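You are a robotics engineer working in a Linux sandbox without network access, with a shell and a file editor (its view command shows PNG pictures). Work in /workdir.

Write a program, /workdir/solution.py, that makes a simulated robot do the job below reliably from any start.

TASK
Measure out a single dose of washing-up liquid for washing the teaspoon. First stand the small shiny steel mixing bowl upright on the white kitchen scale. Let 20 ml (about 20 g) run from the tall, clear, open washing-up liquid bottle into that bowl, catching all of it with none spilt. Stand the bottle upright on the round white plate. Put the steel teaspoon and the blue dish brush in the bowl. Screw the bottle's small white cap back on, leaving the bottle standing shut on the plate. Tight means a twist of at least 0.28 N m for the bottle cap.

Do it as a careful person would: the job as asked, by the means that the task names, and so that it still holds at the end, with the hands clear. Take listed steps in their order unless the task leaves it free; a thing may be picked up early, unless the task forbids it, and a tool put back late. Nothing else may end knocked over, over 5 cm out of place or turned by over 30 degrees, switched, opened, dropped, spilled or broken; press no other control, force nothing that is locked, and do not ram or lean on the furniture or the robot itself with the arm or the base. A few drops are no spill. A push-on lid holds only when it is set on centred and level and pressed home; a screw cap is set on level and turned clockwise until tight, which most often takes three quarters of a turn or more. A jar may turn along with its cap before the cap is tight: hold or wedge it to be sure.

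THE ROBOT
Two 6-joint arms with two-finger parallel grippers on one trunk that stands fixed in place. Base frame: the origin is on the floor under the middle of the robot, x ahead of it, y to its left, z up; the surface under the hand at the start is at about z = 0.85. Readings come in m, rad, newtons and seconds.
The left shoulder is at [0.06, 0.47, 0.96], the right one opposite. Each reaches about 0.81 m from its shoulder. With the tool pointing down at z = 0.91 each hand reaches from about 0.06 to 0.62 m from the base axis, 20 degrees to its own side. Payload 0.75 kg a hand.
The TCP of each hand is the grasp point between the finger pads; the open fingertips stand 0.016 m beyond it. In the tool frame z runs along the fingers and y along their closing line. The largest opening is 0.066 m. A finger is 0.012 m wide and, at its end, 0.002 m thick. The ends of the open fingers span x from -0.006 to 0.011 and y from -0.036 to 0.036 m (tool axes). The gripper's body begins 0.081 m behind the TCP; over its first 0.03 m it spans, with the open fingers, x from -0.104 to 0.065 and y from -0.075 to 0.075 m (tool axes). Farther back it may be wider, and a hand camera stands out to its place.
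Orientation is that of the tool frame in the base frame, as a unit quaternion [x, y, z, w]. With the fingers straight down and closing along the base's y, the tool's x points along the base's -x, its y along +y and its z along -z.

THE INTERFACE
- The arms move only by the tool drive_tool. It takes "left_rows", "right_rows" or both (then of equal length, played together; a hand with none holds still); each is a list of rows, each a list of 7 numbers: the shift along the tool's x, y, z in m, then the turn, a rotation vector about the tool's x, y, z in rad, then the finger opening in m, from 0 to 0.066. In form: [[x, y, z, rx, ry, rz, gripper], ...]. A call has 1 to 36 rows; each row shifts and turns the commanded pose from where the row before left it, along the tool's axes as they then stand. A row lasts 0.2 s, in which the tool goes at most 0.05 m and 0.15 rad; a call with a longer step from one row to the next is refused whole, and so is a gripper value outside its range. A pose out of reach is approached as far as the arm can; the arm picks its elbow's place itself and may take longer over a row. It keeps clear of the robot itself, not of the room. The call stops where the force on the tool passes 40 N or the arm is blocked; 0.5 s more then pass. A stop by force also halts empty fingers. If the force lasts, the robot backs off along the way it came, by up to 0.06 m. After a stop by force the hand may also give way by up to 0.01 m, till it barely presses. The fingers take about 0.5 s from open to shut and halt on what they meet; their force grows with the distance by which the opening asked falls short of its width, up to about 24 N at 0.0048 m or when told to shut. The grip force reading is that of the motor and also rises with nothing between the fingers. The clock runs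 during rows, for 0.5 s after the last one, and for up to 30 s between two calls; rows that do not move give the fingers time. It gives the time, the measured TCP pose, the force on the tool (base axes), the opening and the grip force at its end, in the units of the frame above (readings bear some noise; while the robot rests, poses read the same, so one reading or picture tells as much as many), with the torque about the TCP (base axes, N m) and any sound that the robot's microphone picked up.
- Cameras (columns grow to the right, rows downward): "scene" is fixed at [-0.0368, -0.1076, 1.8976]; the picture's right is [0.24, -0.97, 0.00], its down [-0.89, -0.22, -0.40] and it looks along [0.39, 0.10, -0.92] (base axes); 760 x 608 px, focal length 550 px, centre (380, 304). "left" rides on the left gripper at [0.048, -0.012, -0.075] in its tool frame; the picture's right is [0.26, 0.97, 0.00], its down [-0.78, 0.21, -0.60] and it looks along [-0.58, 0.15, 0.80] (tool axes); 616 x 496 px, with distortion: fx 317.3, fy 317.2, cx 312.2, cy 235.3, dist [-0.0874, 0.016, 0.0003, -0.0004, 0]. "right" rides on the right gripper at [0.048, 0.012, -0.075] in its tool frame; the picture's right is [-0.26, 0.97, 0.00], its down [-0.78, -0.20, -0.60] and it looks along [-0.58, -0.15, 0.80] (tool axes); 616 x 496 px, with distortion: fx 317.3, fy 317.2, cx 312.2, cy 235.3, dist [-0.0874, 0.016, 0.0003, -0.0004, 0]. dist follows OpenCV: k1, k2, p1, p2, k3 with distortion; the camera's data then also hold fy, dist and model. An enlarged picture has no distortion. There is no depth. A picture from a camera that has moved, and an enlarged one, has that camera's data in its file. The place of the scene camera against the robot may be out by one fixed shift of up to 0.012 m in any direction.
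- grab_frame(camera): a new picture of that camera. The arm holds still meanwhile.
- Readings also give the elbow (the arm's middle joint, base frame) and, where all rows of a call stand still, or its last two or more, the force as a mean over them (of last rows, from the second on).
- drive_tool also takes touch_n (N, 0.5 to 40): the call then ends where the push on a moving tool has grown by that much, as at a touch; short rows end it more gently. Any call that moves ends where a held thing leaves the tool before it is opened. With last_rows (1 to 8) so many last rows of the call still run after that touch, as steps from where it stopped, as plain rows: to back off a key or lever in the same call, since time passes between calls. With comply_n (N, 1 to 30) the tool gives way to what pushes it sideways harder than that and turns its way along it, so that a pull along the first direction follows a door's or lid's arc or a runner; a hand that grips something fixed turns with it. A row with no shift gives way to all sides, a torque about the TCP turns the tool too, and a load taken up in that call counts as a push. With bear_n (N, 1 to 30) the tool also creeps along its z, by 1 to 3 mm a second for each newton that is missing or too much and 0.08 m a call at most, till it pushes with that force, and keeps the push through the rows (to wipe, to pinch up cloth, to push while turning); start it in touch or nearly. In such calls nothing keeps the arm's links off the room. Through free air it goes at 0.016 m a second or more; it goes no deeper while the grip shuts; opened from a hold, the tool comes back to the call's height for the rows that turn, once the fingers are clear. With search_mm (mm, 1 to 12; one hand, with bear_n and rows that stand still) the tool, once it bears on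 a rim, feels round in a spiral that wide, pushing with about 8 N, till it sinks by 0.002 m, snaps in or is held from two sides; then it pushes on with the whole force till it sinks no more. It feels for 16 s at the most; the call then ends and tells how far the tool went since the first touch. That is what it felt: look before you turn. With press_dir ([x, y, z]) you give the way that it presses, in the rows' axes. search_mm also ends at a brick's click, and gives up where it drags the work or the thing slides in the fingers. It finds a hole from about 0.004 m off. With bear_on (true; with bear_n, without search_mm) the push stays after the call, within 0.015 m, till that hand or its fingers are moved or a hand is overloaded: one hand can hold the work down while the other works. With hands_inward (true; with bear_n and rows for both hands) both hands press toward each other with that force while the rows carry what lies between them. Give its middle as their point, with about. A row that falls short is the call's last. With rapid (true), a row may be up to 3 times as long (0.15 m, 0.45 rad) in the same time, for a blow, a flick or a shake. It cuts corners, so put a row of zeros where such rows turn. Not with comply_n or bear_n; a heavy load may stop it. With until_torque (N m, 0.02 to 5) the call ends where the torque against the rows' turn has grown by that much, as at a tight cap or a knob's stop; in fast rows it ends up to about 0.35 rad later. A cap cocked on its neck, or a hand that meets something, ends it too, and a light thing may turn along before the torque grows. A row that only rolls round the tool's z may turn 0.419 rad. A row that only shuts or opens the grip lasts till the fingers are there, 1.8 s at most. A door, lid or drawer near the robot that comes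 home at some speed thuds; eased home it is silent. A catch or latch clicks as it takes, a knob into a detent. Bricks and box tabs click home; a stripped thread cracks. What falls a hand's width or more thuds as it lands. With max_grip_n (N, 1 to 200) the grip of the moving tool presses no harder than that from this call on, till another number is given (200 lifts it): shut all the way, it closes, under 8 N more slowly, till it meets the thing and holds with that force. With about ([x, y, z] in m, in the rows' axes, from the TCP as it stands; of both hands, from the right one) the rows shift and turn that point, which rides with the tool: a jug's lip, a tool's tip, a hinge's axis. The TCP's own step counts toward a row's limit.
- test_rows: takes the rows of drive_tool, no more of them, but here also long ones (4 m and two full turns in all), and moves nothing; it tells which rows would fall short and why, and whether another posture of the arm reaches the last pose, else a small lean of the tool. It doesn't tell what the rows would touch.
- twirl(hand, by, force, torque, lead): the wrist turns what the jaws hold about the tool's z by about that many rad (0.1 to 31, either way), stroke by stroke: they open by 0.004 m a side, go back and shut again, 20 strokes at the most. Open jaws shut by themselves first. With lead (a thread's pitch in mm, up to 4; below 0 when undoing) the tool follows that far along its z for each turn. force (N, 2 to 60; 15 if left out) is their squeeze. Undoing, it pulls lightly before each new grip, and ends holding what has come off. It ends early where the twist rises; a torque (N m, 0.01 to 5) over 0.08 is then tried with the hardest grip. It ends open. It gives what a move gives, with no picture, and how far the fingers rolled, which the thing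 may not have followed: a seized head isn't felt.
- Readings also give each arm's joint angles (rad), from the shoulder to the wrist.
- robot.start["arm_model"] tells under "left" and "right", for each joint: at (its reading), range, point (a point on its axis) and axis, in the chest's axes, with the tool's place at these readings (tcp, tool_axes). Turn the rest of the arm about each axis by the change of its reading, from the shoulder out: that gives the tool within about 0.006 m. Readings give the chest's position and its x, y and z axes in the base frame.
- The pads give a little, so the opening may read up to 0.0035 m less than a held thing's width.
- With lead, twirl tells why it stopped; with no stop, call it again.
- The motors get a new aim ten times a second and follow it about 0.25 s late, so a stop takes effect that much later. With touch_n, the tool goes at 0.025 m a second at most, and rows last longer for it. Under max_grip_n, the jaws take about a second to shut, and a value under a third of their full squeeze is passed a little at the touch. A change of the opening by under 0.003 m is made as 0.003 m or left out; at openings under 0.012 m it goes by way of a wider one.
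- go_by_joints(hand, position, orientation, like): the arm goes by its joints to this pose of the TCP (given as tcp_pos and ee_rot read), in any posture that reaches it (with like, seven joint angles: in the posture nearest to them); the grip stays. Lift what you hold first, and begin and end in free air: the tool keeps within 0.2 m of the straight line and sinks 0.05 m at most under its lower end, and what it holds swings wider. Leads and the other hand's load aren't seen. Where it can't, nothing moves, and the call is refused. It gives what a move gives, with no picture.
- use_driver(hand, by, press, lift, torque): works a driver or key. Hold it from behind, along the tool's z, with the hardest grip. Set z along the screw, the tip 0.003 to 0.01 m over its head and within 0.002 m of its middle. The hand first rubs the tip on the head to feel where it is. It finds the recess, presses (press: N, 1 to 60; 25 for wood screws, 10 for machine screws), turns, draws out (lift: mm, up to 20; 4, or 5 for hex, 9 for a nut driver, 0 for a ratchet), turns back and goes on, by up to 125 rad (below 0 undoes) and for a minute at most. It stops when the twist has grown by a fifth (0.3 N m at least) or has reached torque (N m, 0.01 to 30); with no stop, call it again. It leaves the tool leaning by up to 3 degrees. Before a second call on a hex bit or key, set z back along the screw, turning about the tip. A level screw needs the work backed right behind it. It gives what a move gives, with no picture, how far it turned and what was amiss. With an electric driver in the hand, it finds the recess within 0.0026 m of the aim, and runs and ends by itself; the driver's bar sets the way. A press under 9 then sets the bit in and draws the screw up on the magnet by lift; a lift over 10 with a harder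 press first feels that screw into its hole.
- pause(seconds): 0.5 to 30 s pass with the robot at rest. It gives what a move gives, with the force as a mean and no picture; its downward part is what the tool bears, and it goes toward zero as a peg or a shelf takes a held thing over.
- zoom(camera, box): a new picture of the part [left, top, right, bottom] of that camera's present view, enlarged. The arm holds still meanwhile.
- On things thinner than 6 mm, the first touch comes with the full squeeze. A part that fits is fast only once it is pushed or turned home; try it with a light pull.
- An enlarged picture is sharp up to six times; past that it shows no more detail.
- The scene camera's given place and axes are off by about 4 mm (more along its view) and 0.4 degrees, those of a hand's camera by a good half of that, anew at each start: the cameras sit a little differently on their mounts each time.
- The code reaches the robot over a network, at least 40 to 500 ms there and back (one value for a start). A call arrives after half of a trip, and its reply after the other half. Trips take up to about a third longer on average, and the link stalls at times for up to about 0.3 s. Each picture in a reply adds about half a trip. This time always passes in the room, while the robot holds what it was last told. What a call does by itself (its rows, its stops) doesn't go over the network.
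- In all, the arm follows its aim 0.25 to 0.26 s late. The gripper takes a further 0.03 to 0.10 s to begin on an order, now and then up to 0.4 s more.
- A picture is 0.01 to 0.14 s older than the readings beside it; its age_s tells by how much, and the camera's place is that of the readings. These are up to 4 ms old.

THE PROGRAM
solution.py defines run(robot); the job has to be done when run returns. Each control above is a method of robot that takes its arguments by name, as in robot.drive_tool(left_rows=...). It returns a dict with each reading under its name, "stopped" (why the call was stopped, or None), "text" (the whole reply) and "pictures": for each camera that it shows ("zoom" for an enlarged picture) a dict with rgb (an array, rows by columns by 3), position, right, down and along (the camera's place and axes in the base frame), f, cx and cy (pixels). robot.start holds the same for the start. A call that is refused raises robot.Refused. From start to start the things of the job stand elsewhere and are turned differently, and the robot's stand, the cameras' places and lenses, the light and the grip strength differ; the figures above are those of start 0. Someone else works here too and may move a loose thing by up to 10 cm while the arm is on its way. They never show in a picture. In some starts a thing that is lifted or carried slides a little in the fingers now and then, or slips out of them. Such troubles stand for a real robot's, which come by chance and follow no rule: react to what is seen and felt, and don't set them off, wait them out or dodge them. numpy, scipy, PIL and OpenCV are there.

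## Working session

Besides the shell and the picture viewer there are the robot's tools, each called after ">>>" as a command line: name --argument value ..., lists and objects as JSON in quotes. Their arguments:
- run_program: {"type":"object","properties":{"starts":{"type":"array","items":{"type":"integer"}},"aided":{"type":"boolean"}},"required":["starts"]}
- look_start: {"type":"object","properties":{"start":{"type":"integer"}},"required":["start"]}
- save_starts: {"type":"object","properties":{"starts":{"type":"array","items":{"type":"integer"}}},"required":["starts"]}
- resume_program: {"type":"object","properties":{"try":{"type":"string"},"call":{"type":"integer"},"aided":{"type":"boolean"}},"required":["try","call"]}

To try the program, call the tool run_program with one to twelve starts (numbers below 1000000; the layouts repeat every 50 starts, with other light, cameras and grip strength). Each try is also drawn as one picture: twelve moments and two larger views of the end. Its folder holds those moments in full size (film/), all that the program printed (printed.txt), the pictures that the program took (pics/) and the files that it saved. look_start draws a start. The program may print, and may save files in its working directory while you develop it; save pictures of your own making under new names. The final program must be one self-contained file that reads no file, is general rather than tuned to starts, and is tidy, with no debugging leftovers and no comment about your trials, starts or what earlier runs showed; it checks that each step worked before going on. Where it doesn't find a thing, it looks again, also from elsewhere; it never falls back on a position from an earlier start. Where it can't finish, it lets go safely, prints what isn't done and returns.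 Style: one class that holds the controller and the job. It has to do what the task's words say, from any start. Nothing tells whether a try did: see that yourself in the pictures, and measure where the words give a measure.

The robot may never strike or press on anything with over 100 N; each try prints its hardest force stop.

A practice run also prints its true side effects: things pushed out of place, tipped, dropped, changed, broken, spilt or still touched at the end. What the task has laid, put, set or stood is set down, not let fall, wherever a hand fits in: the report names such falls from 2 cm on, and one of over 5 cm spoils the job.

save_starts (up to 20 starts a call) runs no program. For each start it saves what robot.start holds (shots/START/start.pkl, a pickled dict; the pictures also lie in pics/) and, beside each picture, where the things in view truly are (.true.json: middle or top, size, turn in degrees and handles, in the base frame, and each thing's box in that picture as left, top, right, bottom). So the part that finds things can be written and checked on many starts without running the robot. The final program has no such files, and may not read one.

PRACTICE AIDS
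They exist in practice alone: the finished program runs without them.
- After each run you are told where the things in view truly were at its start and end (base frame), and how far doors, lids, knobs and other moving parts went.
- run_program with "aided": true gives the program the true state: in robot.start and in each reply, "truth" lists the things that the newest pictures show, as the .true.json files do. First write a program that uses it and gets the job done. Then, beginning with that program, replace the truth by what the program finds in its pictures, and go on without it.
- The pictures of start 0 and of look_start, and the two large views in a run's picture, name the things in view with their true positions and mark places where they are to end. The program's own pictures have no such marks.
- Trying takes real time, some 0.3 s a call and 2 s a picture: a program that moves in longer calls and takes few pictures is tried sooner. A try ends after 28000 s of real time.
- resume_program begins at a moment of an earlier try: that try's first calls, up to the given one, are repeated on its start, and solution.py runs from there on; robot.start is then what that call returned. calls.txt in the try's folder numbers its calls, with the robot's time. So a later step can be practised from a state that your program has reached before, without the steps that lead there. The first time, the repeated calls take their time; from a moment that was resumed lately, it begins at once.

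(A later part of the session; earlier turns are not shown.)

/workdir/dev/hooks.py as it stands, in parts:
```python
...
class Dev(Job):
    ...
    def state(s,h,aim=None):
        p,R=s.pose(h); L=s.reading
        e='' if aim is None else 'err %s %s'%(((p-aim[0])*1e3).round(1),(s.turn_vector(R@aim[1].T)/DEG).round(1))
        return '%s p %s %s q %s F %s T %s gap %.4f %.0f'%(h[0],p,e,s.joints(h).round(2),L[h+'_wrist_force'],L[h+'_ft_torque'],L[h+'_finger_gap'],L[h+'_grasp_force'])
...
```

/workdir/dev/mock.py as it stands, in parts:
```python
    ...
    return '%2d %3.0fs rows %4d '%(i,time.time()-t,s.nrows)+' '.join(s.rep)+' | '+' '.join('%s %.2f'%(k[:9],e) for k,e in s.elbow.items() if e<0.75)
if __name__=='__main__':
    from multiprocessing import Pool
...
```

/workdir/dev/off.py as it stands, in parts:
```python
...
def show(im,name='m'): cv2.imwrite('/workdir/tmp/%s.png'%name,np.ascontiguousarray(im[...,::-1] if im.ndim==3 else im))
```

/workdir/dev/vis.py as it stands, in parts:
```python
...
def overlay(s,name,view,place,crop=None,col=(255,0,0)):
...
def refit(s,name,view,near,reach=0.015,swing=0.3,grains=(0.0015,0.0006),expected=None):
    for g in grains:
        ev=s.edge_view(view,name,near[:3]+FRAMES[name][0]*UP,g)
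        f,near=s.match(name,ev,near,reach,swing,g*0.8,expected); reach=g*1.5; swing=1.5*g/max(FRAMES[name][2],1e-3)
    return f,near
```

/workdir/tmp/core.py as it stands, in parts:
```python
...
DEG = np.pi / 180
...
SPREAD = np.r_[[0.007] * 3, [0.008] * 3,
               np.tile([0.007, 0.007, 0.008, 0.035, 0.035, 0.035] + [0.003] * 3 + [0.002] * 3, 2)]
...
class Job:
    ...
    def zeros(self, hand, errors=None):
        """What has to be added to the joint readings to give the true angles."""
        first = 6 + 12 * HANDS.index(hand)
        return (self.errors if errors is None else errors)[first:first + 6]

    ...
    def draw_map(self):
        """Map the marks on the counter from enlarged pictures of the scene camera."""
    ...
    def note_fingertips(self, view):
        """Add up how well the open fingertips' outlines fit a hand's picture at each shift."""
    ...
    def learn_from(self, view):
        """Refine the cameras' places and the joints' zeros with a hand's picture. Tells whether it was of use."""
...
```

```bash
cd /workdir && head -30 runs/023_start6/log.txt | cut -c1-220; echo; grep -E "learn|STEP|MISHAP|LOCATE" runs/023_start14/log.txt | cut -c1-260 | head -50; cat tmp/v1.py dev/rv.py dev/off.py mo.py
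```

```text
[0 0.0 r0] ==== STEP survey
[1 3.8 r4]   drive 15 l p [0.1991 0.6284 1.1637] err [-0.9 -1.6  3.7] [-0.3 -0.4 -0.1] q [-0.86 -0.43  1.64  0.01  1.93 -0.01] F [5.1, 6.2, 4.0] T [0.21, -0.36, -0.01] gap 0.0660 0
[2 7.7 r7]   drive 15 r p [ 0.1978 -0.6276  1.1635] err [-2.2  2.4  3.5] [ 0.  -0.8  0.4] q [-0.86 -0.44  1.65  0.01  1.92 -0.01] F [8.8, -6.5, 9.4] T [-0.22, -0.23, -0.01] gap 0.0660 0
[2 7.7 r7] SEARCH scale scene
[4 7.7 r13] LOCATE scale scene fit 0.53 ok [ 0.5749  0.1262  0.85   -0.01  ] moved 3.4 off [6.9 6.2]  v004_scene.pkl 2.4s
[5 7.7 r15] LOCATE scale scene fit 0.17 LOW [0.5739 0.1772 0.85   0.0464] moved 3.2 off [ 5.9 57.2]  v005_scene.pkl 2.1s
[6 7.7 r17] LOCATE scale scene fit 0.25 LOW [0.6101 0.126  0.85   0.005 ] moved 1.4 off [42.1  6. ]  v006_scene.pkl 1.8s
[7 7.7 r19] LOCATE scale scene fit 0.20 LOW [ 0.4869  0.3878  0.85   -0.3641] moved 17.6 off [-81.1 267.8]  v007_scene.pkl 2.2s
[8 7.7 r21] LOCATE scale scene fit 0.15 LOW [0.513  0.3467 0.85   0.2205] moved 1.2 off [-55.  226.7]  v008_scene.pkl 2.0s
[8 7.7 r21] SEARCH scale scene
[10 7.7 r26] LOCATE scale scene fit 0.53 ok [ 0.5749  0.1262  0.85   -0.01  ] moved 3.4 off [6.9 6.2]  v010_scene.pkl 2.0s
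[11 7.7 r27] LOCATE scale scene fit 0.25 LOW [0.6101 0.126  0.85   0.005 ] moved 1.4 off [42.1  6. ]  v011_scene.pkl 1.9s
[12 7.7 r29] LOCATE scale scene fit 0.19 LOW [0.5749 0.1702 0.85   0.0105] moved 5.9 off [ 6.9 50.2]  v012_scene.pkl 1.6s
[13 7.7 r31] LOCATE scale scene fit 0.26 LOW [0.7325 0.4473 0.85   0.    ] moved 1.3 off [164.5 327.3]  v013_scene.pkl 2.2s
[14 7.7 r33] LOCATE scale scene fit 0.20 LOW [ 0.4874  0.3878  0.85   -0.3691] moved 18.0 off [-80.6 267.8]  v014_scene.pkl 1.6s
[14 7.7 r33] MISHAP survey Traceback (most recent call last):
  File "solution.py", line 1706, in logged
    try: return step()
                ~~~~^^
  File "solution.py", line 1143, in survey
    scale = self.find("scale")
  File "solution.py", line 983, in find
    raise RuntimeError(f"the {name} isn't to be seen")
RuntimeError: the scale isn't to be seen

[14 7.7 r33] ==== STEP survey
[14 7.7 r33] SEARCH scale scene
[16 7.7 r37] LOCATE scale scene fit 0.53 ok [ 0.5749  0.1262  0.85   -0.01  ] moved 3.4 off [6.9 6.2]  v016_scene.pkl 1.8s
[17 7.7 r39] LOCATE scale scene fit 0.24 LOW [0.6101 0.1265 0.85   0.01  ] moved 1.5 off [42.1  6.5]  v017_scene.pkl 1.7s
[18 7.7 r41] LOCATE scale scene fit 0.28 LOW [0.7294 0.4524 0.85   0.0055] moved 9.1 off [161.4 332.4]  v018_scene.pkl 1.6s

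[0 0.0 r0] ==== STEP survey
[4 7.4 r14] LOCATE scale scene fit 0.92 OK [0.5592 0.1194 0.85   0.    ] moved 2.7 off [-8.8 -0.6]  v004_scene.pkl 1.5s
[6 7.4 r17] LOCATE bowl scene fit 0.78 OK [ 0.5007  0.3284  0.85   -0.    ] moved 3.8 off [-9.3 -1.6]  v006_scene.pkl 1.5s
[8 7.4 r20] LOCATE plate scene fit 0.96 OK [ 0.4136 -0.3113  0.85   -0.    ] moved 2.5 off [-7.4 -0.3]  v008_scene.pkl 1.5s
[10 7.4 r26] LOCATE bottle scene fit 0.60 OK [ 0.5592 -0.0573  0.85   -0.6981] moved 1.4 off [-7.8 -1.3] 2.0 v010_scene.pkl 3.2s
[20 21.3 r45] learn left True [(21, 0.13)] scene [-0.22 -0.09 -0.16] [  5.7 -10.2  -2.8] zeros [-0.22 -0.    0.07  6.16 -0.32  1.95] mount [ 0.02 -0.01  0.03] [ 0.8 -0.7  0.3] 0.7s
[24 33.3 r58] learn left True [(21, 0.16), (14, 0.13)] scene [-0.09 -0.05 -0.69] [ 0.5 -8.  -0. ] zeros [-1.05 -0.15 -0.09  5.85  0.74  0.95] mount [ 0.1  -0.16  0.05] [ 1.  -0.6  0.4] 0.7s
[27 40.5 r67] learn left True [(21, 0.2), (14, 0.14), (10, 0.17)] scene [ 0.06 -0.06 -0.68] [-1.1 -9.  -3. ] zeros [-1.24 -0.31  0.14  5.98  0.86  0.78] mount [-0.18 -0.08  0.01] [ 0.9 -1.   0.4] 1.3s
[30 48.8 r79] learn left True [(21, 0.18), (14, 0.14), (10, 0.25), (19, 0.21)] scene [ 0.21 -0.19 -0.66] [-3.2 -9.6 -6.6] zeros [-1.52 -0.21  0.13  5.98  0.87  0.52] mount [-0.19 -0.11  0.  ] [ 0.9 -1.   0.5] 1.6s
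[36 62.0 r95] learn right False  scene [ 0.21 -0.19 -0.66] [-3.2 -9.6 -6.6] zeros [0. 0. 0. 0. 0. 0.] mount [0. 0. 0.] [0. 0. 0.] 1.8s
[39 67.9 r103] learn right True [(14, 0.15), (10, 0.27), (19, 0.22), (17, 0.25)] scene [ 0.14 -0.21 -0.49] [-1.9 -7.2 -5.1] zeros [-0.15  0.16  0.25  0.38  0.06  3.84] mount [0.02 0.01 0.03] [ 2.3 -1.8 -1.3] 1.2s
[42 75.2 r112] learn right False  scene [ 0.14 -0.21 -0.49] [-1.9 -7.2 -5.1] zeros [-0.15  0.16  0.25  0.38  0.06  3.84] mount [0.02 0.01 0.03] [ 2.3 -1.8 -1.3] 0.8s
[45 79.5 r119] learn right False  scene [ 0.14 -0.21 -0.49] [-1.9 -7.2 -5.1] zeros [-0.15  0.16  0.25  0.38  0.06  3.84] mount [0.02 0.01 0.03] [ 2.3 -1.8 -1.3] 0.8s
[48 84.1 r126] learn right False  scene [ 0.14 -0.21 -0.49] [-1.9 -7.2 -5.1] zeros [-0.15  0.16  0.25  0.38  0.06  3.84] mount [0.02 0.01 0.03] [ 2.3 -1.8 -1.3] 1.3s
[51 89.3 r132] learn right False  scene [ 0.14 -0.21 -0.49] [-1.9 -7.2 -5.1] zeros [-0.15  0.16  0.25  0.38  0.06  3.84] mount [0.02 0.01 0.03] [ 2.3 -1.8 -1.3] 0.8s
[54 93.7 r138] learn right False  scene [ 0.14 -0.21 -0.49] [-1.9 -7.2 -5.1] zeros [-0.15  0.16  0.25  0.38  0.06  3.84] mount [0.02 0.01 0.03] [ 2.3 -1.8 -1.3] 1.0s
[57 98.8 r146] learn right False  scene [ 0.14 -0.21 -0.49] [-1.9 -7.2 -5.1] zeros [-0.15  0.16  0.25  0.38  0.06  3.84] mount [0.02 0.01 0.03] [ 2.3 -1.8 -1.3] 1.7s
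[60 103.8 r152] learn right False  scene [ 0.14 -0.21 -0.49] [-1.9 -7.2 -5.1] zeros [-0.15  0.16  0.25  0.38  0.06  3.84] mount [0.02 0.01 0.03] [ 2.3 -1.8 -1.3] 0.8s
[63 107.6 r157] learn right False  scene [ 0.14 -0.21 -0.49] [-1.9 -7.2 -5.1] zeros [-0.15  0.16  0.25  0.38  0.06  3.84] mount [0.02 0.01 0.03] [ 2.3 -1.8 -1.3] 1.8s
[63 107.6 r157] MISHAP survey Traceback (most recent call last):
[64 113.7 r162] ==== STEP survey
[65 113.7 r164] LOCATE scale scene fit 0.78 OK [ 0.5621  0.1139  0.85   -0.0036] moved 6.2 off [-5.9 -6.1]  v065_scene.pkl 1.8s
[66 113.7 r165] LOCATE bowl scene fit 0.87 OK [ 0.505   0.3224  0.85   -0.    ] moved 7.4 off [-5.  -7.6]  v066_scene.pkl 1.3s
[67 113.7 r167] LOCATE plate scene fit 0.86 OK [ 0.4129 -0.3132  0.85   -0.    ] moved 2.1 off [-8.1 -2.2]  v067_scene.pkl 1.5s
[68 113.7 r169] LOCATE bottle scene fit 0.56 OK [ 0.5597 -0.0626  0.85   -0.7231] moved 5.3 off [-7.3 -6.6] 0.6 v068_scene.pkl 1.7s
[79 132.1 r191] learn left False  scene [ 0.14 -0.21 -0.49] [-1.9 -7.2 -5.1] zeros [-1.69 -0.21  0.1   5.97  0.87  0.52] mount [-0.18 -0.12  0.  ] [ 1.  -1.   0.4] 0.7s
[82 137.7 r197] learn left False  scene [ 0.14 -0.21 -0.49] [-1.9 -7.2 -5.1] zeros [-1.69 -0.21  0.1   5.97  0.87  0.52] mount [-0.18 -0.12  0.  ] [ 1.  -1.   0.4] 0.4s
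[85 141.7 r203] learn left False  scene [ 0.14 -0.21 -0.49] [-1.9 -7.2 -5.1] zeros [-1.69 -0.21  0.1   5.97  0.87  0.52] mount [-0.18 -0.12  0.  ] [ 1.  -1.   0.4] 1.5s
[88 146.6 r210] learn left False  scene [ 0.14 -0.21 -0.49] [-1.9 -7.2 -5.1] zeros [-1.69 -0.21  0.1   5.97  0.87  0.52] mount [-0.18 -0.12  0.  ] [ 1.  -1.   0.4] 1.7s
[91 151.4 r215] learn left False  scene [ 0.14 -0.21 -0.49] [-1.9 -7.2 -5.1] zeros [-1.69 -0.21  0.1   5.97  0.87  0.52] mount [-0.18 -0.12  0.  ] [ 1.  -1.   0.4] 0.7s
[94 156.3 r221] learn left False  scene [ 0.14 -0.21 -0.49] [-1.9 -7.2 -5.1] zeros [-1.69 -0.21  0.1   5.97  0.87  0.52] mount [-0.18 -0.12  0.  ] [ 1.  -1.   0.4] 0.7s
[97 161.5 r227] learn left False  scene [ 0.14 -0.21 -0.49] [-1.9 -7.2 -5.1] zeros [-1.69 -0.21  0.1   5.97  0.87  0.52] mount [-0.18 -0.12  0.  ] [ 1.  -1.   0.4] 0.8s
[100 165.2 r232] learn left False  scene [ 0.14 -0.21 -0.49] [-1.9 -7.2 -5.1] zeros [-1.69 -0.21  0.1   5.97  0.87  0.52] mount [-0.18 -0.12  0.  ] [ 1.  -1.   0.4] 0.8s
[103 171.3 r240] learn left False  scene [ 0.14 -0.21 -0.49] [-1.9 -7.2 -5.1] zeros [-1.69 -0.21  0.1   5.97  0.87  0.52] mount [-0.18 -0.12  0.  ] [ 1.  -1.   0.4] 0.7s
[106 175.4 r245] learn left False  scene [ 0.14 -0.21 -0.49] [-1.9 -7.2 -5.1] zeros [-1.69 -0.21  0.1   5.97  0.87  0.52] mount [-0.18 -0.12  0.  ] [ 1.  -1.   0.4] 0.8s
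[106 175.4 r245] MISHAP survey Traceback (most recent call last):
[107 182.0 r250] ==== STEP survey
[108 182.0 r252] LOCATE scale scene fit 0.78 OK [ 0.5616  0.1139  0.85   -0.0036] moved 0.5 off [-6.4 -6.1]  v108_scene.pkl 1.3s
[109 182.0 r253] LOCATE bowl scene fit 0.87 OK [ 0.505   0.3224  0.85   -0.    ] moved 0.0 off [-5.  -7.6]  v109_scene.pkl 1.2s
[110 182.0 r254] LOCATE plate scene fit 0.85 OK [ 0.4129 -0.3132  0.85   -0.    ] moved 0.0 off [-8.1 -2.2]  v110_scene.pkl 1.1s
[111 182.0 r255] LOCATE bottle scene fit 0.55 OK [ 0.5597 -0.0626  0.85   -0.7231] moved 0.0 off [-7.3 -6.6] 0.6 v111_scene.pkl 1.2s
[122 200.2 r277] learn left False  scene [ 0.14 -0.21 -0.49] [-1.9 -7.2 -5.1] zeros [-1.69 -0.21  0.1   5.97  0.87  0.52] mount [-0.18 -0.12  0.  ] [ 1.  -1.   0.4] 0.7s
[125 206.0 r284] learn left False  scene [ 0.14 -0.21 -0.49] [-1.9 -7.2 -5.1] zeros [-1.69 -0.21  0.1   5.97  0.87  0.52] mount [-0.18 -0.12  0.  ] [ 1.  -1.   0.4] 0.8s
[128 210.8 r290] learn left False  scene [ 0.14 -0.21 -0.49] [-1.9 -7.2 -5.1] zeros [-1.69 -0.21  0.1   5.97  0.87  0.52] mount [-0.18 -0.12  0.  ] [ 1.  -1.   0.4] 0.8s
[131 215.4 r295] learn left False  scene [ 0.14 -0.21 -0.49] [-1.9 -7.2 -5.1] zeros [-1.69 -0.21  0.1   5.97  0.87  0.52] mount [-0.18 -0.12  0.  ] [ 1.  -1.   0.4] 0.8s
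[134 222.3 r303] learn left False  scene [ 0.14 -0.21 -0.49] [-1.9 -7.2 -5.1] zeros [-1.69 -0.21  0.1   5.97  0.87  0.52] mount [-0.18 -0.12  0.  ] [ 1.  -1.   0.4] 0.8s
[137 227.3 r309] learn left False  scene [ 0.14 -0.21 -0.49] [-1.9 -7.2 -5.1] zeros [-1.69 -0.21  0.1   5.97  0.87  0.52] mount [-0.18 -0.12  0.  ] [ 1.  -1.   0.4] 0.8s
[140 232.3 r315] learn left False  scene [ 0.14 -0.21 -0.49] [-1.9 -7.2 -5.1] zeros [-1.69 -0.21  0.1   5.97  0.87  0.52] mount [-0.18 -0.12  0.  ] [ 1.  -1.   0.4] 0.8s
[143 236.6 r321] learn left False  scene [ 0.14 -0.21 -0.49] [-1.9 -7.2 -5.1] zeros [-1.69 -0.21  0.1   5.97  0.87  0.52] mount [-0.18 -0.12  0.  ] [ 1.  -1.   0.4] 0.8s
[146 240.6 r327] learn left False  scene [ 0.14 -0.21 -0.49] [-1.9 -7.2 -5.1] zeros [-1.69 -0.21  0.1   5.97  0.87  0.52] mount [-0.18 -0.12  0.  ] [ 1.  -1.   0.4] 0.8s
from dev.rv import *
ims=[]
for f in sys.argv[1:]:
    s,v=state('runs/'+f+'.pkl'); ims.append(cv2.resize(v['rgb'],(640,512)))
    print([ (t['name'][:8],t.get('centre'),t.get('tilt')) for t in s.D['truth'].values() if t['name'] in('steel mixing bowl','teaspoon','dish brush','washing-up liquid bottle','side plate','bottle cap')])
show(np.hstack(ims))
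"""views saved by the Dev hooks"""
from dev.vis import *
import re
def state(f):
    D=P(f)
    if 'j' not in _JJ: _JJ['j']=job(0)
    s=_JJ['j']; s.errors=D['errors']; s.found=dict(D['found']); s.obstacles=dict(D['obstacles']); s.reading=dict(s.reading,**D['reading']); s.held=dict(D['held']); s.load=dict(D['load']); s.grip=dict(D['grip']); s.D=D
    return s,D['view']
_JJ={}
def nums(t): return np.array([float(x) for x in t.split()])
def mouths(pat):
    for d in sorted(glob.glob('/workdir/runs/'+pat)):
        log=open(d+'/log.txt').read()
        caps=re.findall(r'HELDCAP \[([^\]]*)\] planned \[([^\]]*)\].* (v\d+_right.pkl)',log)
        for m,c in zip(re.finditer(r'MOUTH rough \[([^\]]*)\] standing \[([^\]]*)\] found \[([^\]]*)\].* v(\d+)_right',log),caps):
            n=int(m.group(4))
            yield dict(d=d,name=os.path.basename(d),rough=nums(m.group(1)),standing=nums(m.group(2)),found=nums(m.group(3)),files=[d+'/v%03d_right.pkl'%k for k in(n-4,n)],cap=nums(c[0]),planned=nums(c[1]),capfile=d+'/'+c[2])
"""offline helpers: a Job without a robot"""
import sys,glob,pickle,numpy as np,cv2,os,time
sys.path.insert(0,'/workdir')
from tools_mont import load,truth,mont
src=''.join(open(f).read() for f in sorted(glob.glob('/workdir/src/[a-y]_*.py')))
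open('/workdir/tmp/core_mod.py','w').write(src); sys.path.insert(0,'/workdir/tmp')
from core_mod import *
np.set_printoptions(precision=4, suppress=True, linewidth=220)
class NoRobot:
    class Refused(Exception): pass
    def __init__(s,start): s.start=start
def job(i=0): return Job(NoRobot(load(i)))
def P(f): return pickle.load(open(f,'rb'))
def show(im,name='m'): cv2.imwrite('/workdir/tmp/%s.png'%name,np.ascontiguousarray(im[...,::-1] if im.ndim==3 else im))
#!/usr/bin/env python3
import sys, cv2, numpy as np, os
cols=int(sys.argv[1]); sc=float(sys.argv[2]); ims=[]
for f in sys.argv[3:]:
    im=cv2.imread(f); im=cv2.resize(im,None,fx=sc,fy=sc,interpolation=cv2.INTER_AREA if sc<1 else cv2.INTER_CUBIC)
    cv2.putText(im,os.path.basename(f)[:-4],(4,14),0,0.5,(0,255,255),1); ims.append(im)
h=max(i.shape[0] for i in ims); w=max(i.shape[1] for i in ims); rows=(len(ims)+cols-1)//cols
M=np.zeros((rows*h,cols*w,3),np.uint8)
for k,im in enumerate(ims): M[k//cols*h:k//cols*h+im.shape[0],k%cols*w:k%cols*w+im.shape[1]]=im
cv2.imwrite('/workdir/tmp/m.png',M)
```

```bash
cd /workdir && ./py mo.py 2 1 runs/023_start6/pics/000_scene.png runs/023_start14/pics/000_scene.png; ls runs/023_start6/pics | head; ls runs/023_start14/pics | head -40
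```

```text
000_left.json
000_left.png
000_right.json
000_right.png
000_scene.json
000_scene.png
004_scene.json
004_scene.png
005_zoom.json
005_zoom.png
000_left.json
000_left.png
000_right.json
000_right.png
000_scene.json
000_scene.png
004_scene.json
004_scene.png
005_zoom.json
005_zoom.png
006_scene.json
006_scene.png
007_zoom.json
007_zoom.png
008_scene.json
008_scene.png
009_zoom.json
009_zoom.png
010_scene.json
010_scene.png
011_zoom.json
011_zoom.png
012_scene.json
012_scene.png
013_zoom.json
013_zoom.png
014_zoom.json
014_zoom.png
015_zoom.json
015_zoom.png
016_zoom.json
016_zoom.png
018_left.json
018_left.png
022_left.json
022_left.png
027_left.json
027_left.png
031_left.json
031_left.png
```

View /workdir/tmp/m.png

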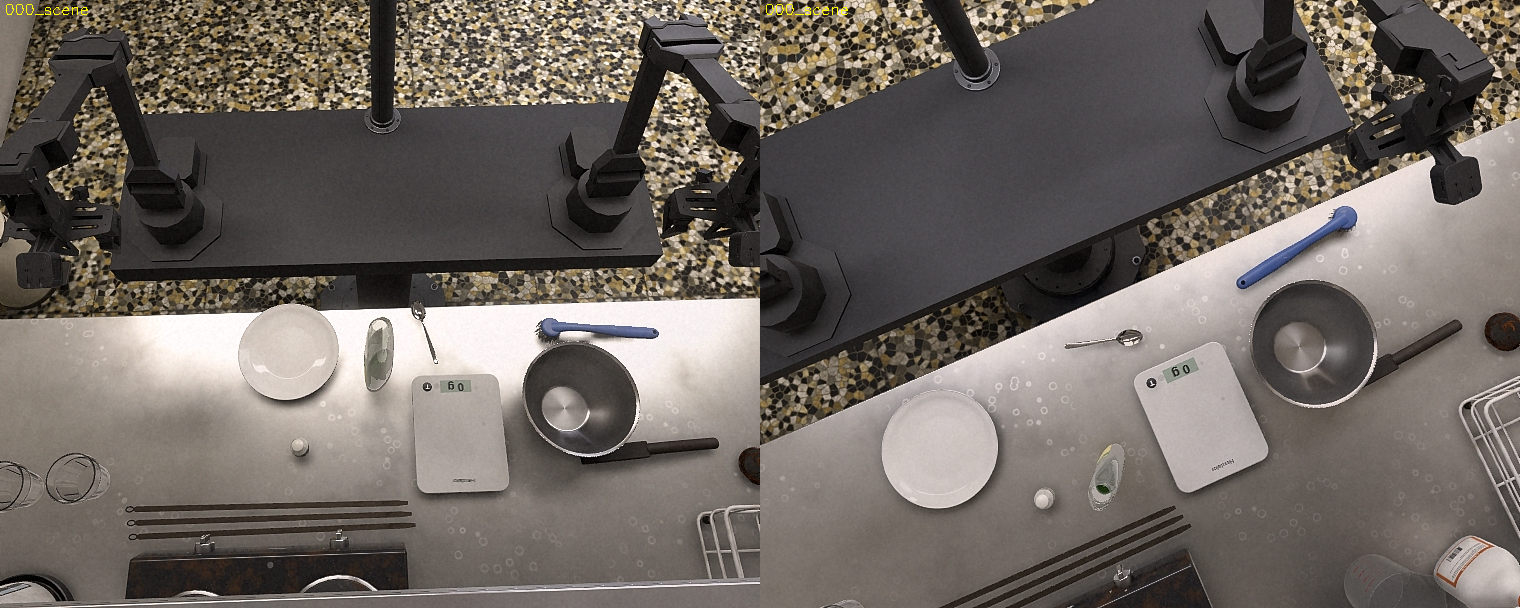

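```bash
cd /workdir && cat dev/vis.py | head -60; cat tmp/t11.py; ls runs/023_start14/*.pkl | head -30
```

```text
from dev.cases import *
def overlay(s,name,view,place,crop=None,col=(255,0,0)):
    v=s.corrected(view); T=s.about_z(place[3]); p,_=s.edges(name,(v['position']-place[:3])@T); px=s.project(v,place[:3]+p@T.T)
    im=view['rgb'].copy(); H,W=im.shape[:2]; k=np.unique(np.rint(px/7)@[1,1e4],return_index=True)[1]; px=px[k]
    if crop:
        ok=s.inside(v,px); lo=(px[ok].min(0)); hi=px[ok].max(0); c=(lo+hi)/2; h=(hi-lo).max()/2*1.15+4; z=crop/(2*h)
        M=np.array([[z,0,crop/2-z*c[0]],[0,z,crop/2-z*c[1]]]); im=cv2.warpAffine(im,M,(crop,crop),flags=cv2.INTER_CUBIC); px=px*z+M[:,2]
    for u in px:
        if np.abs(u).max()<5000: cv2.circle(im,tuple(np.rint(u*8).astype(int)),8,col,-1,cv2.LINE_AA,3)
    return im
def refit(s,name,view,near,reach=0.015,swing=0.3,grains=(0.0015,0.0006),expected=None):
    for g in grains:
        ev=s.edge_view(view,name,near[:3]+FRAMES[name][0]*UP,g)
        f,near=s.match(name,ev,near,reach,swing,g*0.8,expected); reach=g*1.5; swing=1.5*g/max(FRAMES[name][2],1e-3)
    return f,near
import re,glob,collections,numpy as np
R=collections.defaultdict(list)
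for f in sorted(glob.glob('/workdir/runs/021*/log.txt')):
    for m in re.finditer(r'LOCATE (\w+) (\w+) fit ([-\d.]+) \w+ \[([^\]]*)\] moved ([\d.]+) (?:off \[([^\]]*)\])?',open(f).read()):
        n,cam,fit,p,mv,off=m.groups(); off=np.linalg.norm([float(x) for x in off.split()]) if off else 999
        R[n,'scene' if cam=='scene' else 'hand',off<14].append(float(fit))
for k in sorted(R):
    v=np.sort(R[k]); print(k,len(v),(v[:8] if k[2] else v[::-1][:8]),'med',np.median(v))
runs/023_start14/state_survey.pkl
runs/023_start14/v003_scene.pkl
runs/023_start14/v004_scene.pkl
runs/023_start14/v005_scene.pkl
runs/023_start14/v006_scene.pkl
runs/023_start14/v007_scene.pkl
runs/023_start14/v008_scene.pkl
runs/023_start14/v009_scene.pkl
runs/023_start14/v010_scene.pkl
runs/023_start14/v011_scene.pkl
runs/023_start14/v012_scene.pkl
runs/023_start14/v013_scene.pkl
runs/023_start14/v014_scene.pkl
runs/023_start14/v015_scene.pkl
runs/023_start14/v017_left.pkl
runs/023_start14/v020_left.pkl
runs/023_start14/v024_left.pkl
runs/023_start14/v027_left.pkl
runs/023_start14/v030_left.pkl
runs/023_start14/v033_right.pkl
runs/023_start14/v036_right.pkl
runs/023_start14/v039_right.pkl
runs/023_start14/v042_right.pkl
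runs/023_start14/v045_right.pkl
runs/023_start14/v048_right.pkl
runs/023_start14/v051_right.pkl
runs/023_start14/v054_right.pkl
runs/023_start14/v057_right.pkl
runs/023_start14/v060_right.pkl
runs/023_start14/v063_right.pkl
```

```bash
cd /workdir && cat > tmp/w1.py <<'EOF'
from dev.rv import *
s,v=state('runs/023_start6/v004_scene.pkl')
a=overlay(s,'scale',v,np.array([0.5749,0.1262,0.85,-0.01]),700)
print(v['position'],v['axes'])
# fit against height
for dz in (-0.016,-0.012,-0.008,-0.004,0,0.004,0.008,0.012,0.016):
    print(dz,refit(s,'scale',v,np.array([0.5749,0.1262,0.85+dz,-0.01])))
s,v=state('runs/023_start14/v004_scene.pkl')
b=overlay(s,'scale',v,np.array([0.5592,0.1194,0.85,0]),700)
show(np.hstack([a,b]))
EOF
./py tmp/w1.py; grep -h "LOCATE scale" runs/02[123]*/log.txt | awk '{print $8}' | sort -n | head -30 | tr '\n' ' '; cat tmp/t12.py | head -30; cat dev/cases.py
```

```text
[ 0.7292 -0.0238  1.9457] [[ 0.0256  0.928  -0.3718]
 [ 0.9997 -0.0238  0.0095]
 [ 0.     -0.3719 -0.9283]]
-0.016 (np.float32(0.81134474), array([0.5706, 0.1298, 0.834 , 0.0036]))
-0.012 (np.float32(0.76497865), array([0.5713, 0.1293, 0.838 , 0.0036]))
-0.008 (np.float32(0.64325356), array([0.5723, 0.1286, 0.842 , 0.0036]))
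-0.004 (np.float32(0.5401752), array([ 0.5739,  0.1272,  0.846 , -0.0064]))
0 (np.float32(0.5310017), array([ 0.5747,  0.1264,  0.85  , -0.0064]))
0.004 (np.float32(0.5361321), array([ 0.5756,  0.1255,  0.854 , -0.005 ]))
0.008 (np.float32(0.53752774), array([0.5763, 0.1245, 0.858 , 0.005 ]))
0.012 (np.float32(0.52042264), array([0.5775, 0.1238, 0.862 , 0.005 ]))
0.016 (np.float32(0.4982297), array([ 0.5785,  0.1226,  0.866 , -0.    ]))
0.15 0.17 0.17 0.17 0.18 0.19 0.19 0.19 0.20 0.20 0.20 0.20 0.20 0.20 0.20 0.21 0.21 0.24 0.25 0.25 0.25 0.25 0.25 0.25 0.25 0.26 0.26 0.26 0.27 0.27 from dev.rv import *
for d in sorted(glob.glob('runs/02[12]*')):
    out=[]; cam=None
    for m in re.finditer(r'LOCATE bottle scene fit ([-\d.]+) (\w+) \[([^\]]*)\] moved ([\d.]+) off \[([^\]]*)\] ([-\d.]+) (\S+)',open(d+'/log.txt').read()):
        fit,ok,p,mv,off,yaw,f=m.groups(); p=nums(p)
        if float(fit)<0.42 or abs(float(yaw))<7: continue
        if cam is None: cam=P(d+'/'+f)['view']['position']
        look=np.arctan2(p[1]-cam[1],p[0]-cam[0]); true=p[3]-float(yaw)*DEG
        out.append('%s:e%.0f,rel%.0f,el%.0f'%(f[1:4],float(yaw),Job.wrap(true-look,np.pi)/DEG,np.arctan2(np.hypot(*(p[:2]-cam[:2])),cam[2]-1.0)/DEG))
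    if out: print(d[5:],' '.join(out[:6]))
C=np.array([load(i)['pictures']['scene']['position'] for i in list(range(40))+list(range(50,90))]); print(C.min(0),C.max(0))
from dev.off import *
def cases(pat='runs/01[7-9]*'):
    out=[]
    for d in sorted(glob.glob('/workdir/'+pat)):
        if not os.path.exists(d+'/cases.pkl'): continue
        f=open(d+'/cases.pkl','rb')
        while 1:
            try: c=pickle.load(f); c['dir']=d; c['run']=os.path.basename(d); c['cam']=c['file'][5:-4]; out.append(c)
            except EOFError: break
    return out
_J={}
def setup(c):
    """a job in the state of a case, and the case's view"""
    D=P(c['dir']+'/'+c['file']); 
    if 'j' not in _J: _J['j']=job(0)
    s=_J['j']; s.errors=D['errors']; s.found=D['found']; s.reading=dict(s.reading,**D['reading']); s.held=c.get('held',{}); s.D=D
    return s,D['view']
def sheet(ims,cols,size,labels=None,name='m'):
    ims=[cv2.resize(i,size,interpolation=cv2.INTER_AREA) for i in ims]
    for k,i in enumerate(ims):
        if labels: cv2.putText(i,str(labels[k]),(3,12),0,0.42,(255,255,0),1)
    while len(ims)%cols: ims.append(0*ims[0])
    show(np.vstack([np.hstack(ims[k:k+cols]) for k in range(0,len(ims),cols)]),name)
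```

```bash
cd /workdir && sed -i 's#runs/021\*#runs/02[1-9]*#' tmp/t11.py && ./py tmp/t11.py; grep -h "learn" runs/02[123]*/log.txt | awk '{print $5,$6}' | sort | uniq -c;  for d in runs/02[123]*; do echo -n "${d#runs/} "; grep learn $d/log.txt | awk '{printf "%s%s", substr($5,1,1), ($6=="True"?"+":"-")}' | cut -c1-60; echo -n "  "; grep learn $d/log.txt | tail -1 | sed 's/.*scene/scene/' | cut -c1-110; done
```

```text
('bottle', 'hand', np.False_) 272 [0.53 0.53 0.52 0.52 0.52 0.52 0.49 0.48] med 0.22
('bottle', 'scene', np.False_) 131 [0.61 0.61 0.52 0.43 0.43 0.4  0.4  0.39] med 0.27
('bottle', 'scene', np.True_) 431 [0.24 0.24 0.25 0.25 0.25 0.25 0.25 0.26] med 0.6
('bowl', 'hand', np.False_) 88 [0.31 0.31 0.31 0.3  0.3  0.3  0.29 0.29] med 0.16
('bowl', 'hand', np.True_) 32 [0.47 0.51 0.52 0.53 0.53 0.53 0.54 0.54] med 0.56
('bowl', 'scene', np.False_) 49 [0.84 0.84 0.71 0.71 0.63 0.63 0.59 0.29] med 0.18
('bowl', 'scene', np.True_) 265 [0.15 0.16 0.16 0.16 0.16 0.17 0.19 0.49] med 0.73
('brush', 'hand', np.False_) 14 [0.29 0.26 0.23 0.21 0.   0.   0.   0.  ] med 0.0
('brush', 'hand', np.True_) 38 [0.4  0.68 0.7  0.73 0.75 0.76 0.79 0.79] med 0.83
('brush', 'scene', np.False_) 11 [0.7  0.69 0.69 0.27 0.27 0.18 0.18 0.07] med 0.18
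('brush', 'scene', np.True_) 66 [0.24 0.25 0.59 0.64 0.64 0.64 0.65 0.65] med 0.73
('cap', 'hand', False) 50 [0.33 0.32 0.32 0.3  0.28 0.28 0.27 0.27] med 0.22
('cap', 'hand', np.True_) 94 [0.62 0.65 0.65 0.66 0.66 0.67 0.67 0.68] med 0.755
('cap', 'scene', False) 60 [0.87 0.87 0.86 0.86 0.82 0.81 0.79 0.79] med 0.705
('cap', 'scene', np.True_) 27 [0.59 0.63 0.64 0.65 0.66 0.66 0.66 0.66] med 0.69
('plate', 'hand', np.False_) 2 [0.01 0.01] med 0.01
('plate', 'hand', np.True_) 51 [0.4  0.4  0.51 0.56 0.57 0.62 0.62 0.63] med 0.72
('plate', 'scene', np.False_) 20 [0.98 0.96 0.95 0.95 0.92 0.92 0.9  0.8 ] med 0.34
('plate', 'scene', np.True_) 333 [0.53 0.55 0.55 0.59 0.61 0.62 0.62 0.62] med 0.87
('scale', 'scene', np.False_) 40 [0.91 0.91 0.87 0.71 0.71 0.69 0.69 0.69] med 0.25
('scale', 'scene', np.True_) 91 [0.42 0.53 0.53 0.53 0.53 0.53 0.53 0.53] med 0.85
('spoon', 'hand', np.False_) 191 [0.55 0.55 0.53 0.53 0.52 0.52 0.52 0.51] med 0.34
('spoon', 'hand', np.True_) 33 [0.35 0.43 0.43 0.44 0.45 0.46 0.47 0.49] med 0.54
('spoon', 'scene', np.False_) 183 [0.55 0.47 0.46 0.44 0.43 0.43 0.43 0.43] med 0.36
('spoon', 'scene', np.True_) 64 [0.35 0.38 0.45 0.52 0.52 0.59 0.59 0.6 ] med 0.65
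     40 left False
    132 left True
     48 right False
    126 right True
021_start0 l+l+l+l+r-r+r+r-r-r+r+
  scene [ 0.28  0.61 -0.11] [ 2.   1.9 12.9] zeros [ 0.47  0.13 -0.19 -1.03 -2.   -0.53] mount [ 0.    0.23 -0.1
021_start1 l+l+l+l+r+r+r+r+
  scene [0.12 0.25 0.71] [-2.9  2.   7. ] zeros [ 0.18 -0.21  0.16  1.35 -2.29 -2.01] mount [-0.05 -0.09 -0.13] 
021_start13 l+l+l+l+r+r+r+r+
  scene [-0.5  -0.27  0.69] [1.5 2.3 5. ] zeros [-1.02  0.21 -0.67  4.32 -0.5  -0.56] mount [ 0.03 -0.04 -0.03] 
021_start18 l+l+l+l+r+r+r+r+
  scene [ 0.19 -0.46 -0.36] [-10.3  -8.4   9.9] zeros [ 0.01 -0.11  0.2  -1.7  -0.04  0.1 ] mount [-0.06 -0.26 -
021_start19 l+l+l+l+r+r+r+r+
  scene [ 0.12 -0.17 -0.36] [  3.5 -13.4   5.8] zeros [ 0.91  0.08  0.3  -4.74  0.63 -2.52] mount [-0.03 -0.03 -
021_start25 l-l+l-l+l+l-l+r+r-r+r-r+r+
  scene [0.51 0.41 0.46] [-5.3  2.5 -0.2] zeros [ 0.81 -0.06  0.5  -0.39 -2.25 -1.92] mount [-0.   -0.06  0.02] 
021_start28 l+l+l+l+r+r+r+r-r+
  scene [-0.25 -0.01  0.43] [-8.8 -2.8  2.5] zeros [ 0.5  -0.31  0.35 -0.66  0.96  1.  ] mount [-0.06 -0.15 -0.0
021_start32 l+l+l-l+l+r+r-r+r+r+
  scene [ 0.4  -0.62  0.23] [-13.2 -13.1  -3.3] zeros [ 0.06 -0.24  0.2  -0.02 -0.91 -0.48] mount [-0.24 -0.19  
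021_start67 l+l+l+l+r+r+r+r+
  scene [-0.19  0.11 -0.94] [ 5.2  4.3 12. ] zeros [ 0.13  0.15 -0.21 -2.56  1.39 -2.48] mount [-0.12 -0.02  0.0
021_start8 l+l+l+l+r+r+r+r+
  scene [-0.28  0.3   0.25] [-5.3 -3.4  2.8] zeros [-0.29 -0.05  0.19  1.67 -0.94  1.64] mount [0.26 0.03 0.07] 
022_start10 l+l+l+l+r+r+r+r+
  scene [-0.26  0.28 -0.35] [ 0.5  9.  -2.9] zeros [-0.83 -0.25  0.34  3.04 -0.78 -0.92] mount [ 0.02 -0.03 -0.0
022_start11 l+l+l+l+r-r-r-r+r+r-r-r-r+r-
  scene [-0.01 -0.46 -0.18] [3.4 7.9 2.8] zeros [-0.38  0.01 -0.02  1.01 -1.22 -2.69] mount [-0.01 -0.34 -0.  ] 
022_start16 l+l+l+l+r+r+r+r-r-r+
  scene [ 0.24 -0.15  0.07] [ 3.5  1.3 -1.8] zeros [-0.01  0.06 -0.17  0.32  0.49  2.53] mount [-0.2   0.08  0.0
022_start24 l+l+l+l+r+r+r+r-r+
  scene [ 0.15 -0.43 -0.51] [-5.3  7.6 -0. ] zeros [-1.43 -0.14  0.14  2.86  3.19 -0.74] mount [-0.04 -0.14  0.0
022_start25 l-l+l-l+l+l-l+r+r-r+r-r+r+
  scene [0.42 0.52 0.53] [-2.4  4.6  1.1] zeros [ 0.79 -0.11  0.48 -0.4  -2.29 -1.97] mount [0.01 0.   0.02] [-1
022_start3 l+l+l+l+r+r+r+r+
  scene [-0.18  0.11  0.26] [-1.1 14.5  3.1] zeros [-0.82  0.04 -0.79  3.02  1.67 -1.79] mount [-0.31 -0.16  0.0
022_start34 l+l+l+l+r+r+r+r+
  scene [-0.66  0.08 -0.22] [-10.8   8.4  -0.4] zeros [-0.69 -0.21  0.05  1.94  0.9   4.19] mount [ 0.16 -0.22 -
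022_start36 l+l+l+l+r+r-r+r+r+
  scene [0.47 0.16 0.  ] [ 7.4 -0.2 -3.9] zeros [ 0.77  0.04  0.25 -3.31  0.9  -1.51] mount [-0.07 -0.07  0.02] 
022_start68 l+l+l+l+r+r+r+r+
  scene [ 0.15 -0.07 -0.96] [ -0.7 -14.5  -0. ] zeros [ 0.26 -0.01  0.12 -1.81  0.04  0.4 ] mount [-0.11 -0.1   
022_start7 l+l+l+l+r+r+r-r+r+
  scene [-0.16  0.41  0.13] [10.5 -2.9 -3.1] zeros [-0.11  0.06  0.01  0.99 -1.05  1.71] mount [-0.03  0.11 -0.0
022_start78 l-l+l-l+l+l-l+r+r+r-r+r+
  scene [0.17 0.04 0.06] [-4.3  5.9  3.6] zeros [ 0.44 -0.03  0.17 -0.58  1.02  1.1 ] mount [-0.18 -0.12 -0.1 ] 
022_start8 l+l+l+l+r+r+r+r+
  scene [-0.19  0.25  0.18] [-7.3 -5.3  0.3] zeros [-0.25 -0.08  0.33  1.64 -0.96  1.79] mount [ 0.27 -0.    0.0
023_start12 l+l+l+l+r+r+r-r-r+r+
  scene [-0.03 -0.93 -0.97] [-1.6 -6.   3.3] zeros [-1.16  0.36 -0.68  1.86  2.02 -0.72] mount [-0.03  0.21  0.1
023_start14 l+l+l+l+r-r+r-r-r-r-r-r-r-r-l-l-l-l-l-l-l-l-l-l-l-l-l-l-l-l-
  scene [ 0.14 -0.21 -0.49] [-1.9 -7.2 -5.1] zeros [-1.69 -0.21  0.1   5.97  0.87  0.52] mount [-0.18 -0.12  0. 
023_start15 l+l+l+l+r+r+r+r+
  scene [0.41 0.29 0.16] [-2.1 -6.6 -0.2] zeros [ 1.12 -0.1   0.04 -2.24  1.    1.39] mount [-0.17 -0.05  0.06] 
023_start2 l+l+l+l+r+r+r+r+
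  scene [0.01 0.15 0.32] [-6.8  4.4  3.6] zeros [ 0.64 -0.42  0.42 -0.83 -0.28  0.83] mount [ 0.02 -0.19 -0.08] 
023_start20 l+l+l+l+r-r-r+r+r-r+r+
  scene [-0.09 -0.46  0.1 ] [-6.7 -9.3  2.5] zeros [ 0.92  0.05  0.02 -2.33 -1.8   1.79] mount [-0.15 -0.08 -0.0
023_start21 l+l+l+l+r+r-r-r-r+r+r+
  scene [-0.29 -0.41  0.19] [13.  -2.5 -3.1] zeros [-0.87 -0.3   0.18  3.11 -2.83  3.56] mount [ 0.09 -0.05 -0.0
023_start24 l+l+l+l+r+r+r+r+
  scene [ 0.17 -0.47 -0.52] [-6.1  7.   0.1] zeros [-1.47 -0.12  0.11  2.85  3.22 -0.78] mount [-0.02 -0.17  0.0
023_start36 l+l+l+l+r+r-r+r+r+
  scene [0.37 0.03 0.05] [ 4.8  2.2 -4.2] zeros [ 0.83  0.09  0.14 -3.32  0.91 -1.53] mount [-0.08 -0.06  0.01] 
023_start4 l+l+l+l+r+r+r+r+
  scene [-0.11 -0.15 -0.19] [-10.6   4.3   5.2] zeros [-0.9   0.24 -0.38  2.03  1.11 -1.3 ] mount [-0.    0.04 -
023_start5 l+l+l+l+r+r-r-r-r-r+r-r-r-r-
  scene [ 0.08 -0.03  0.08] [-12.   -7.4   2.7] zeros [ 0.38 -0.12  0.24 -0.02 -0.68 -1.37] mount [ 0.12 -0.06 -
023_start6   023_start9 l+l+l+l+r+r+r+r+
  scene [ 0.15 -0.01 -0.13] [-0.6  5.6  2.7] zeros [-1.45 -0.29  0.34  4.35 -1.11 -1.89] mount [ 0.16 -0.1   0.0
```

```bash
cd /workdir && cat > dev/recal.py <<'EOF'
"""replay the calibration of a run from its saved views"""
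from dev.rv import *
def views(d):
    log=open(d+'/log.txt').read().split('MISHAP')[0].split('SAVED survey')[0]
    calls=[(int(m.group(1)),m.group(2)) for m in re.finditer(r'\[(\d+) [^\]]*\] learn (\w+)',log)]
    F=sorted(glob.glob(d+'/v*.pkl')); hand=[f for f in F if not f.endswith('scene.pkl')]
    if not calls: return None
    first=int(hand[0].split('/')[-1][1:4]); sc=[f for f in F if f.endswith('scene.pkl') and int(f.split('/')[-1][1:4])<first][-5:]
    hand=[f for f in hand if int(f.split('/')[-1][1:4])<=calls[-1][0]]
    return sc,[(f,int(f.split('/')[-1][1:4]) in [c for c,_ in calls]) for f in hand]
class Re(Job):
    def __init__(s,d):
        s.d=d; sc,s.hv=views(d); s.sc=[P(f)['view'] for f in sc]
        s.cameras={'scene':s.sc[0]}; s.errors=np.zeros(len(SPREAD)); s.sightings=[]; s.tips={}
        it=iter(s.sc); s.grab=lambda c: next(it); s.enlarge=lambda *a: next(it); s.draw_map()
    def register(s,v):
        s.last=super().register(v); return s.last
    def replay(s,verbose=False):
        out=''
        for f,learn in s.hv:
            v=P(f)['view']; s.note_fingertips(v)
            if learn:
                r=s.learn_from(v); out+=v['camera'][0]+('+' if r else '-' if s.last is None else '!')+('%d '%len(s.last[0]) if s.last else ' ')
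        return out
def one(d):
    if views(d) is None: return d
    t=time.time(); s=Re(d); o=s.replay(); e=s.errors
    return '%s %s| L %s R %s max %.1f %.0fs'%(d.split('/')[-1],o,(e[6:12]/DEG).round(1),(e[18:24]/DEG).round(1),np.abs(e/SPREAD).max(),time.time()-t)
if __name__=='__main__':
    from multiprocessing import Pool
    L=[d for a in sys.argv[1:] for d in sorted(glob.glob('/workdir/runs/'+a))]
    with Pool(2) as p:
        for r in p.imap(one,L): print(r,flush=True)
EOF
./py dev/recal.py '023*' 022_start11 022_start25 022_start78 021_start0
```

```text
023_start12 l+20 l+12 l+19 l+7 r+14 r+30 r- r- r+20 r+15 | L [ 0.7  0.2 -0.4 -0.8 -1.2 -3.4] R [-1.2  0.4 -0.7  1.9  2.  -0.7] max 2.9 6s
023_start14 l+21 l+14 l+10 l+19 r!21 r+17 r!8 r- r!8 r!20 r!18 r!16 r- r!14 | L [-1.7 -0.2  0.1  6.   0.9  0.5] R [-0.1  0.2  0.2  0.4  0.1  3.8] max 4.2 9s
023_start15 l+31 l+35 l+19 l+14 r+21 r+22 r+12 r+16 | L [-0.3  0.  -0.  -0.2  2.6 -0. ] R [ 1.1 -0.1  0.  -2.2  1.   1.4] max 2.8 5s
023_start2 l+13 l+16 l+13 l+17 r+9 r+9 r+18 r+18 | L [-1.1 -0.1  0.1  2.   1.3 -2. ] R [ 0.6 -0.4  0.4 -0.8 -0.3  0.8] max 2.6 5s
023_start20 l+35 l+37 l+42 l+26 r- r- r+12 r+24 r- r+7 r+10 | L [-0.6  0.4 -0.7  1.7 -0.4  3.1] R [ 0.9  0.   0.  -2.3 -1.8  1.8] max 3.3 6s
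023_start21 l+13 l+23 l+12 l+15 r+11 r- r- r- r+9 r+8 r+9 | L [ 0.2 -0.1  0.2 -1.3 -2.6  2.9] R [-0.9 -0.3  0.2  3.1 -2.8  3.6] max 2.2 6s
023_start24 l+30 l+25 l+32 l+26 r+13 r+25 r+23 r+12 | L [ 0.2 -0.   0.1  1.5  0.2  0.9] R [-1.5 -0.1  0.1  2.9  3.2 -0.8] max 3.7 5s
023_start36 l+26 l+21 l+14 l+27 r+16 r- r+12 r+14 r+26 | L [-0.1 -0.3  0.2  0.9  0.5 -2.1] R [ 0.8  0.1  0.1 -3.3  0.9 -1.5] max 2.1 5s
023_start4 l+26 l+23 l+27 l+21 r+25 r+16 r+15 r+10 | L [-0.3  0.2 -0.2  1.4 -0.4 -1.7] R [-0.9  0.2 -0.4  2.   1.1 -1.3] max 2.4 5s
023_start5 l+24 l+19 l+13 l+15 r+7 r- r- r- r- r+14 r- r- r- r- | L [-0.4  0.2 -0.6  0.5  2.4  1.6] R [ 0.4 -0.1  0.2 -0.  -0.7 -1.4] max 2.2 6s
/workdir/runs/023_start6
023_start9 l+17 l+18 l+25 l+8 r+13 r+24 r+7 r+24 | L [ 0.1 -0.   0.  -0.2 -0.6 -2.3] R [-1.5 -0.3  0.3  4.4 -1.1 -1.9] max 3.6 5s
022_start11 l+7 l+19 l+13 l+25 r- r- r- r+9 r+8 r- r- r- r+8 r- | L [-0.5  0.3 -0.4  1.6 -0.6 -0.8] R [-0.4  0.  -0.   1.  -1.2 -2.7] max 2.0 7s
022_start25 l- l+10 l- l+13 l+16 l- l+10 r+13 r- r+16 r- r+20 r+14 | L [-1.3 -0.1  0.   2.5  2.4  1.2] R [ 0.8 -0.1  0.5 -0.4 -2.3 -2. ] max 3.4 7s
022_start78 l- l+7 l- l+20 l+7 l- l+10 r+8 r+15 r- r+14 r+13 | L [ 0.3 -0.5  0.8 -1.5  1.5 -1.6] R [ 0.4 -0.   0.2 -0.6  1.   1.1] max 1.8 6s
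021_start0 l+30 l+32 l+21 l+37 r- r+7 r+17 r- r- r+11 r+9 | L [ 1.2  0.5 -0.8 -4.3 -1.4  0.9] R [ 0.5  0.1 -0.2 -1.  -2.  -0.5] max 3.1 6s
```

```bash
cd /workdir && cat > tmp/w2.py <<'EOF'
from dev.recal import *
d='/workdir/runs/'+sys.argv[1]; s=Re(d); ims=[]; lab=[]
for f,learn in s.hv:
    v=P(f)['view']; s.note_fingertips(v)
    if learn:
        r=s.learn_from(v)
        if v['camera']==sys.argv[2]: ims.append(v['rgb']); lab.append('%s %s'%(f[-14:],r))
ims=[cv2.resize(i,(370,298)) for i in ims][:8]
for i,l in zip(ims,lab): cv2.putText(i,l,(3,12),0,0.45,(255,255,0),1)
while len(ims)<8: ims.append(0*ims[0])
m=cv2.cvtColor((128+s.marks*2500).clip(0,255).astype(np.uint8),cv2.COLOR_GRAY2RGB); m=cv2.resize(m,(1480,592))
show(np.vstack([np.hstack(ims[:4]),np.hstack(ims[4:]),m]))
EOF
./py tmp/w2.py 023_start5 right
```

```text
(no output)
```

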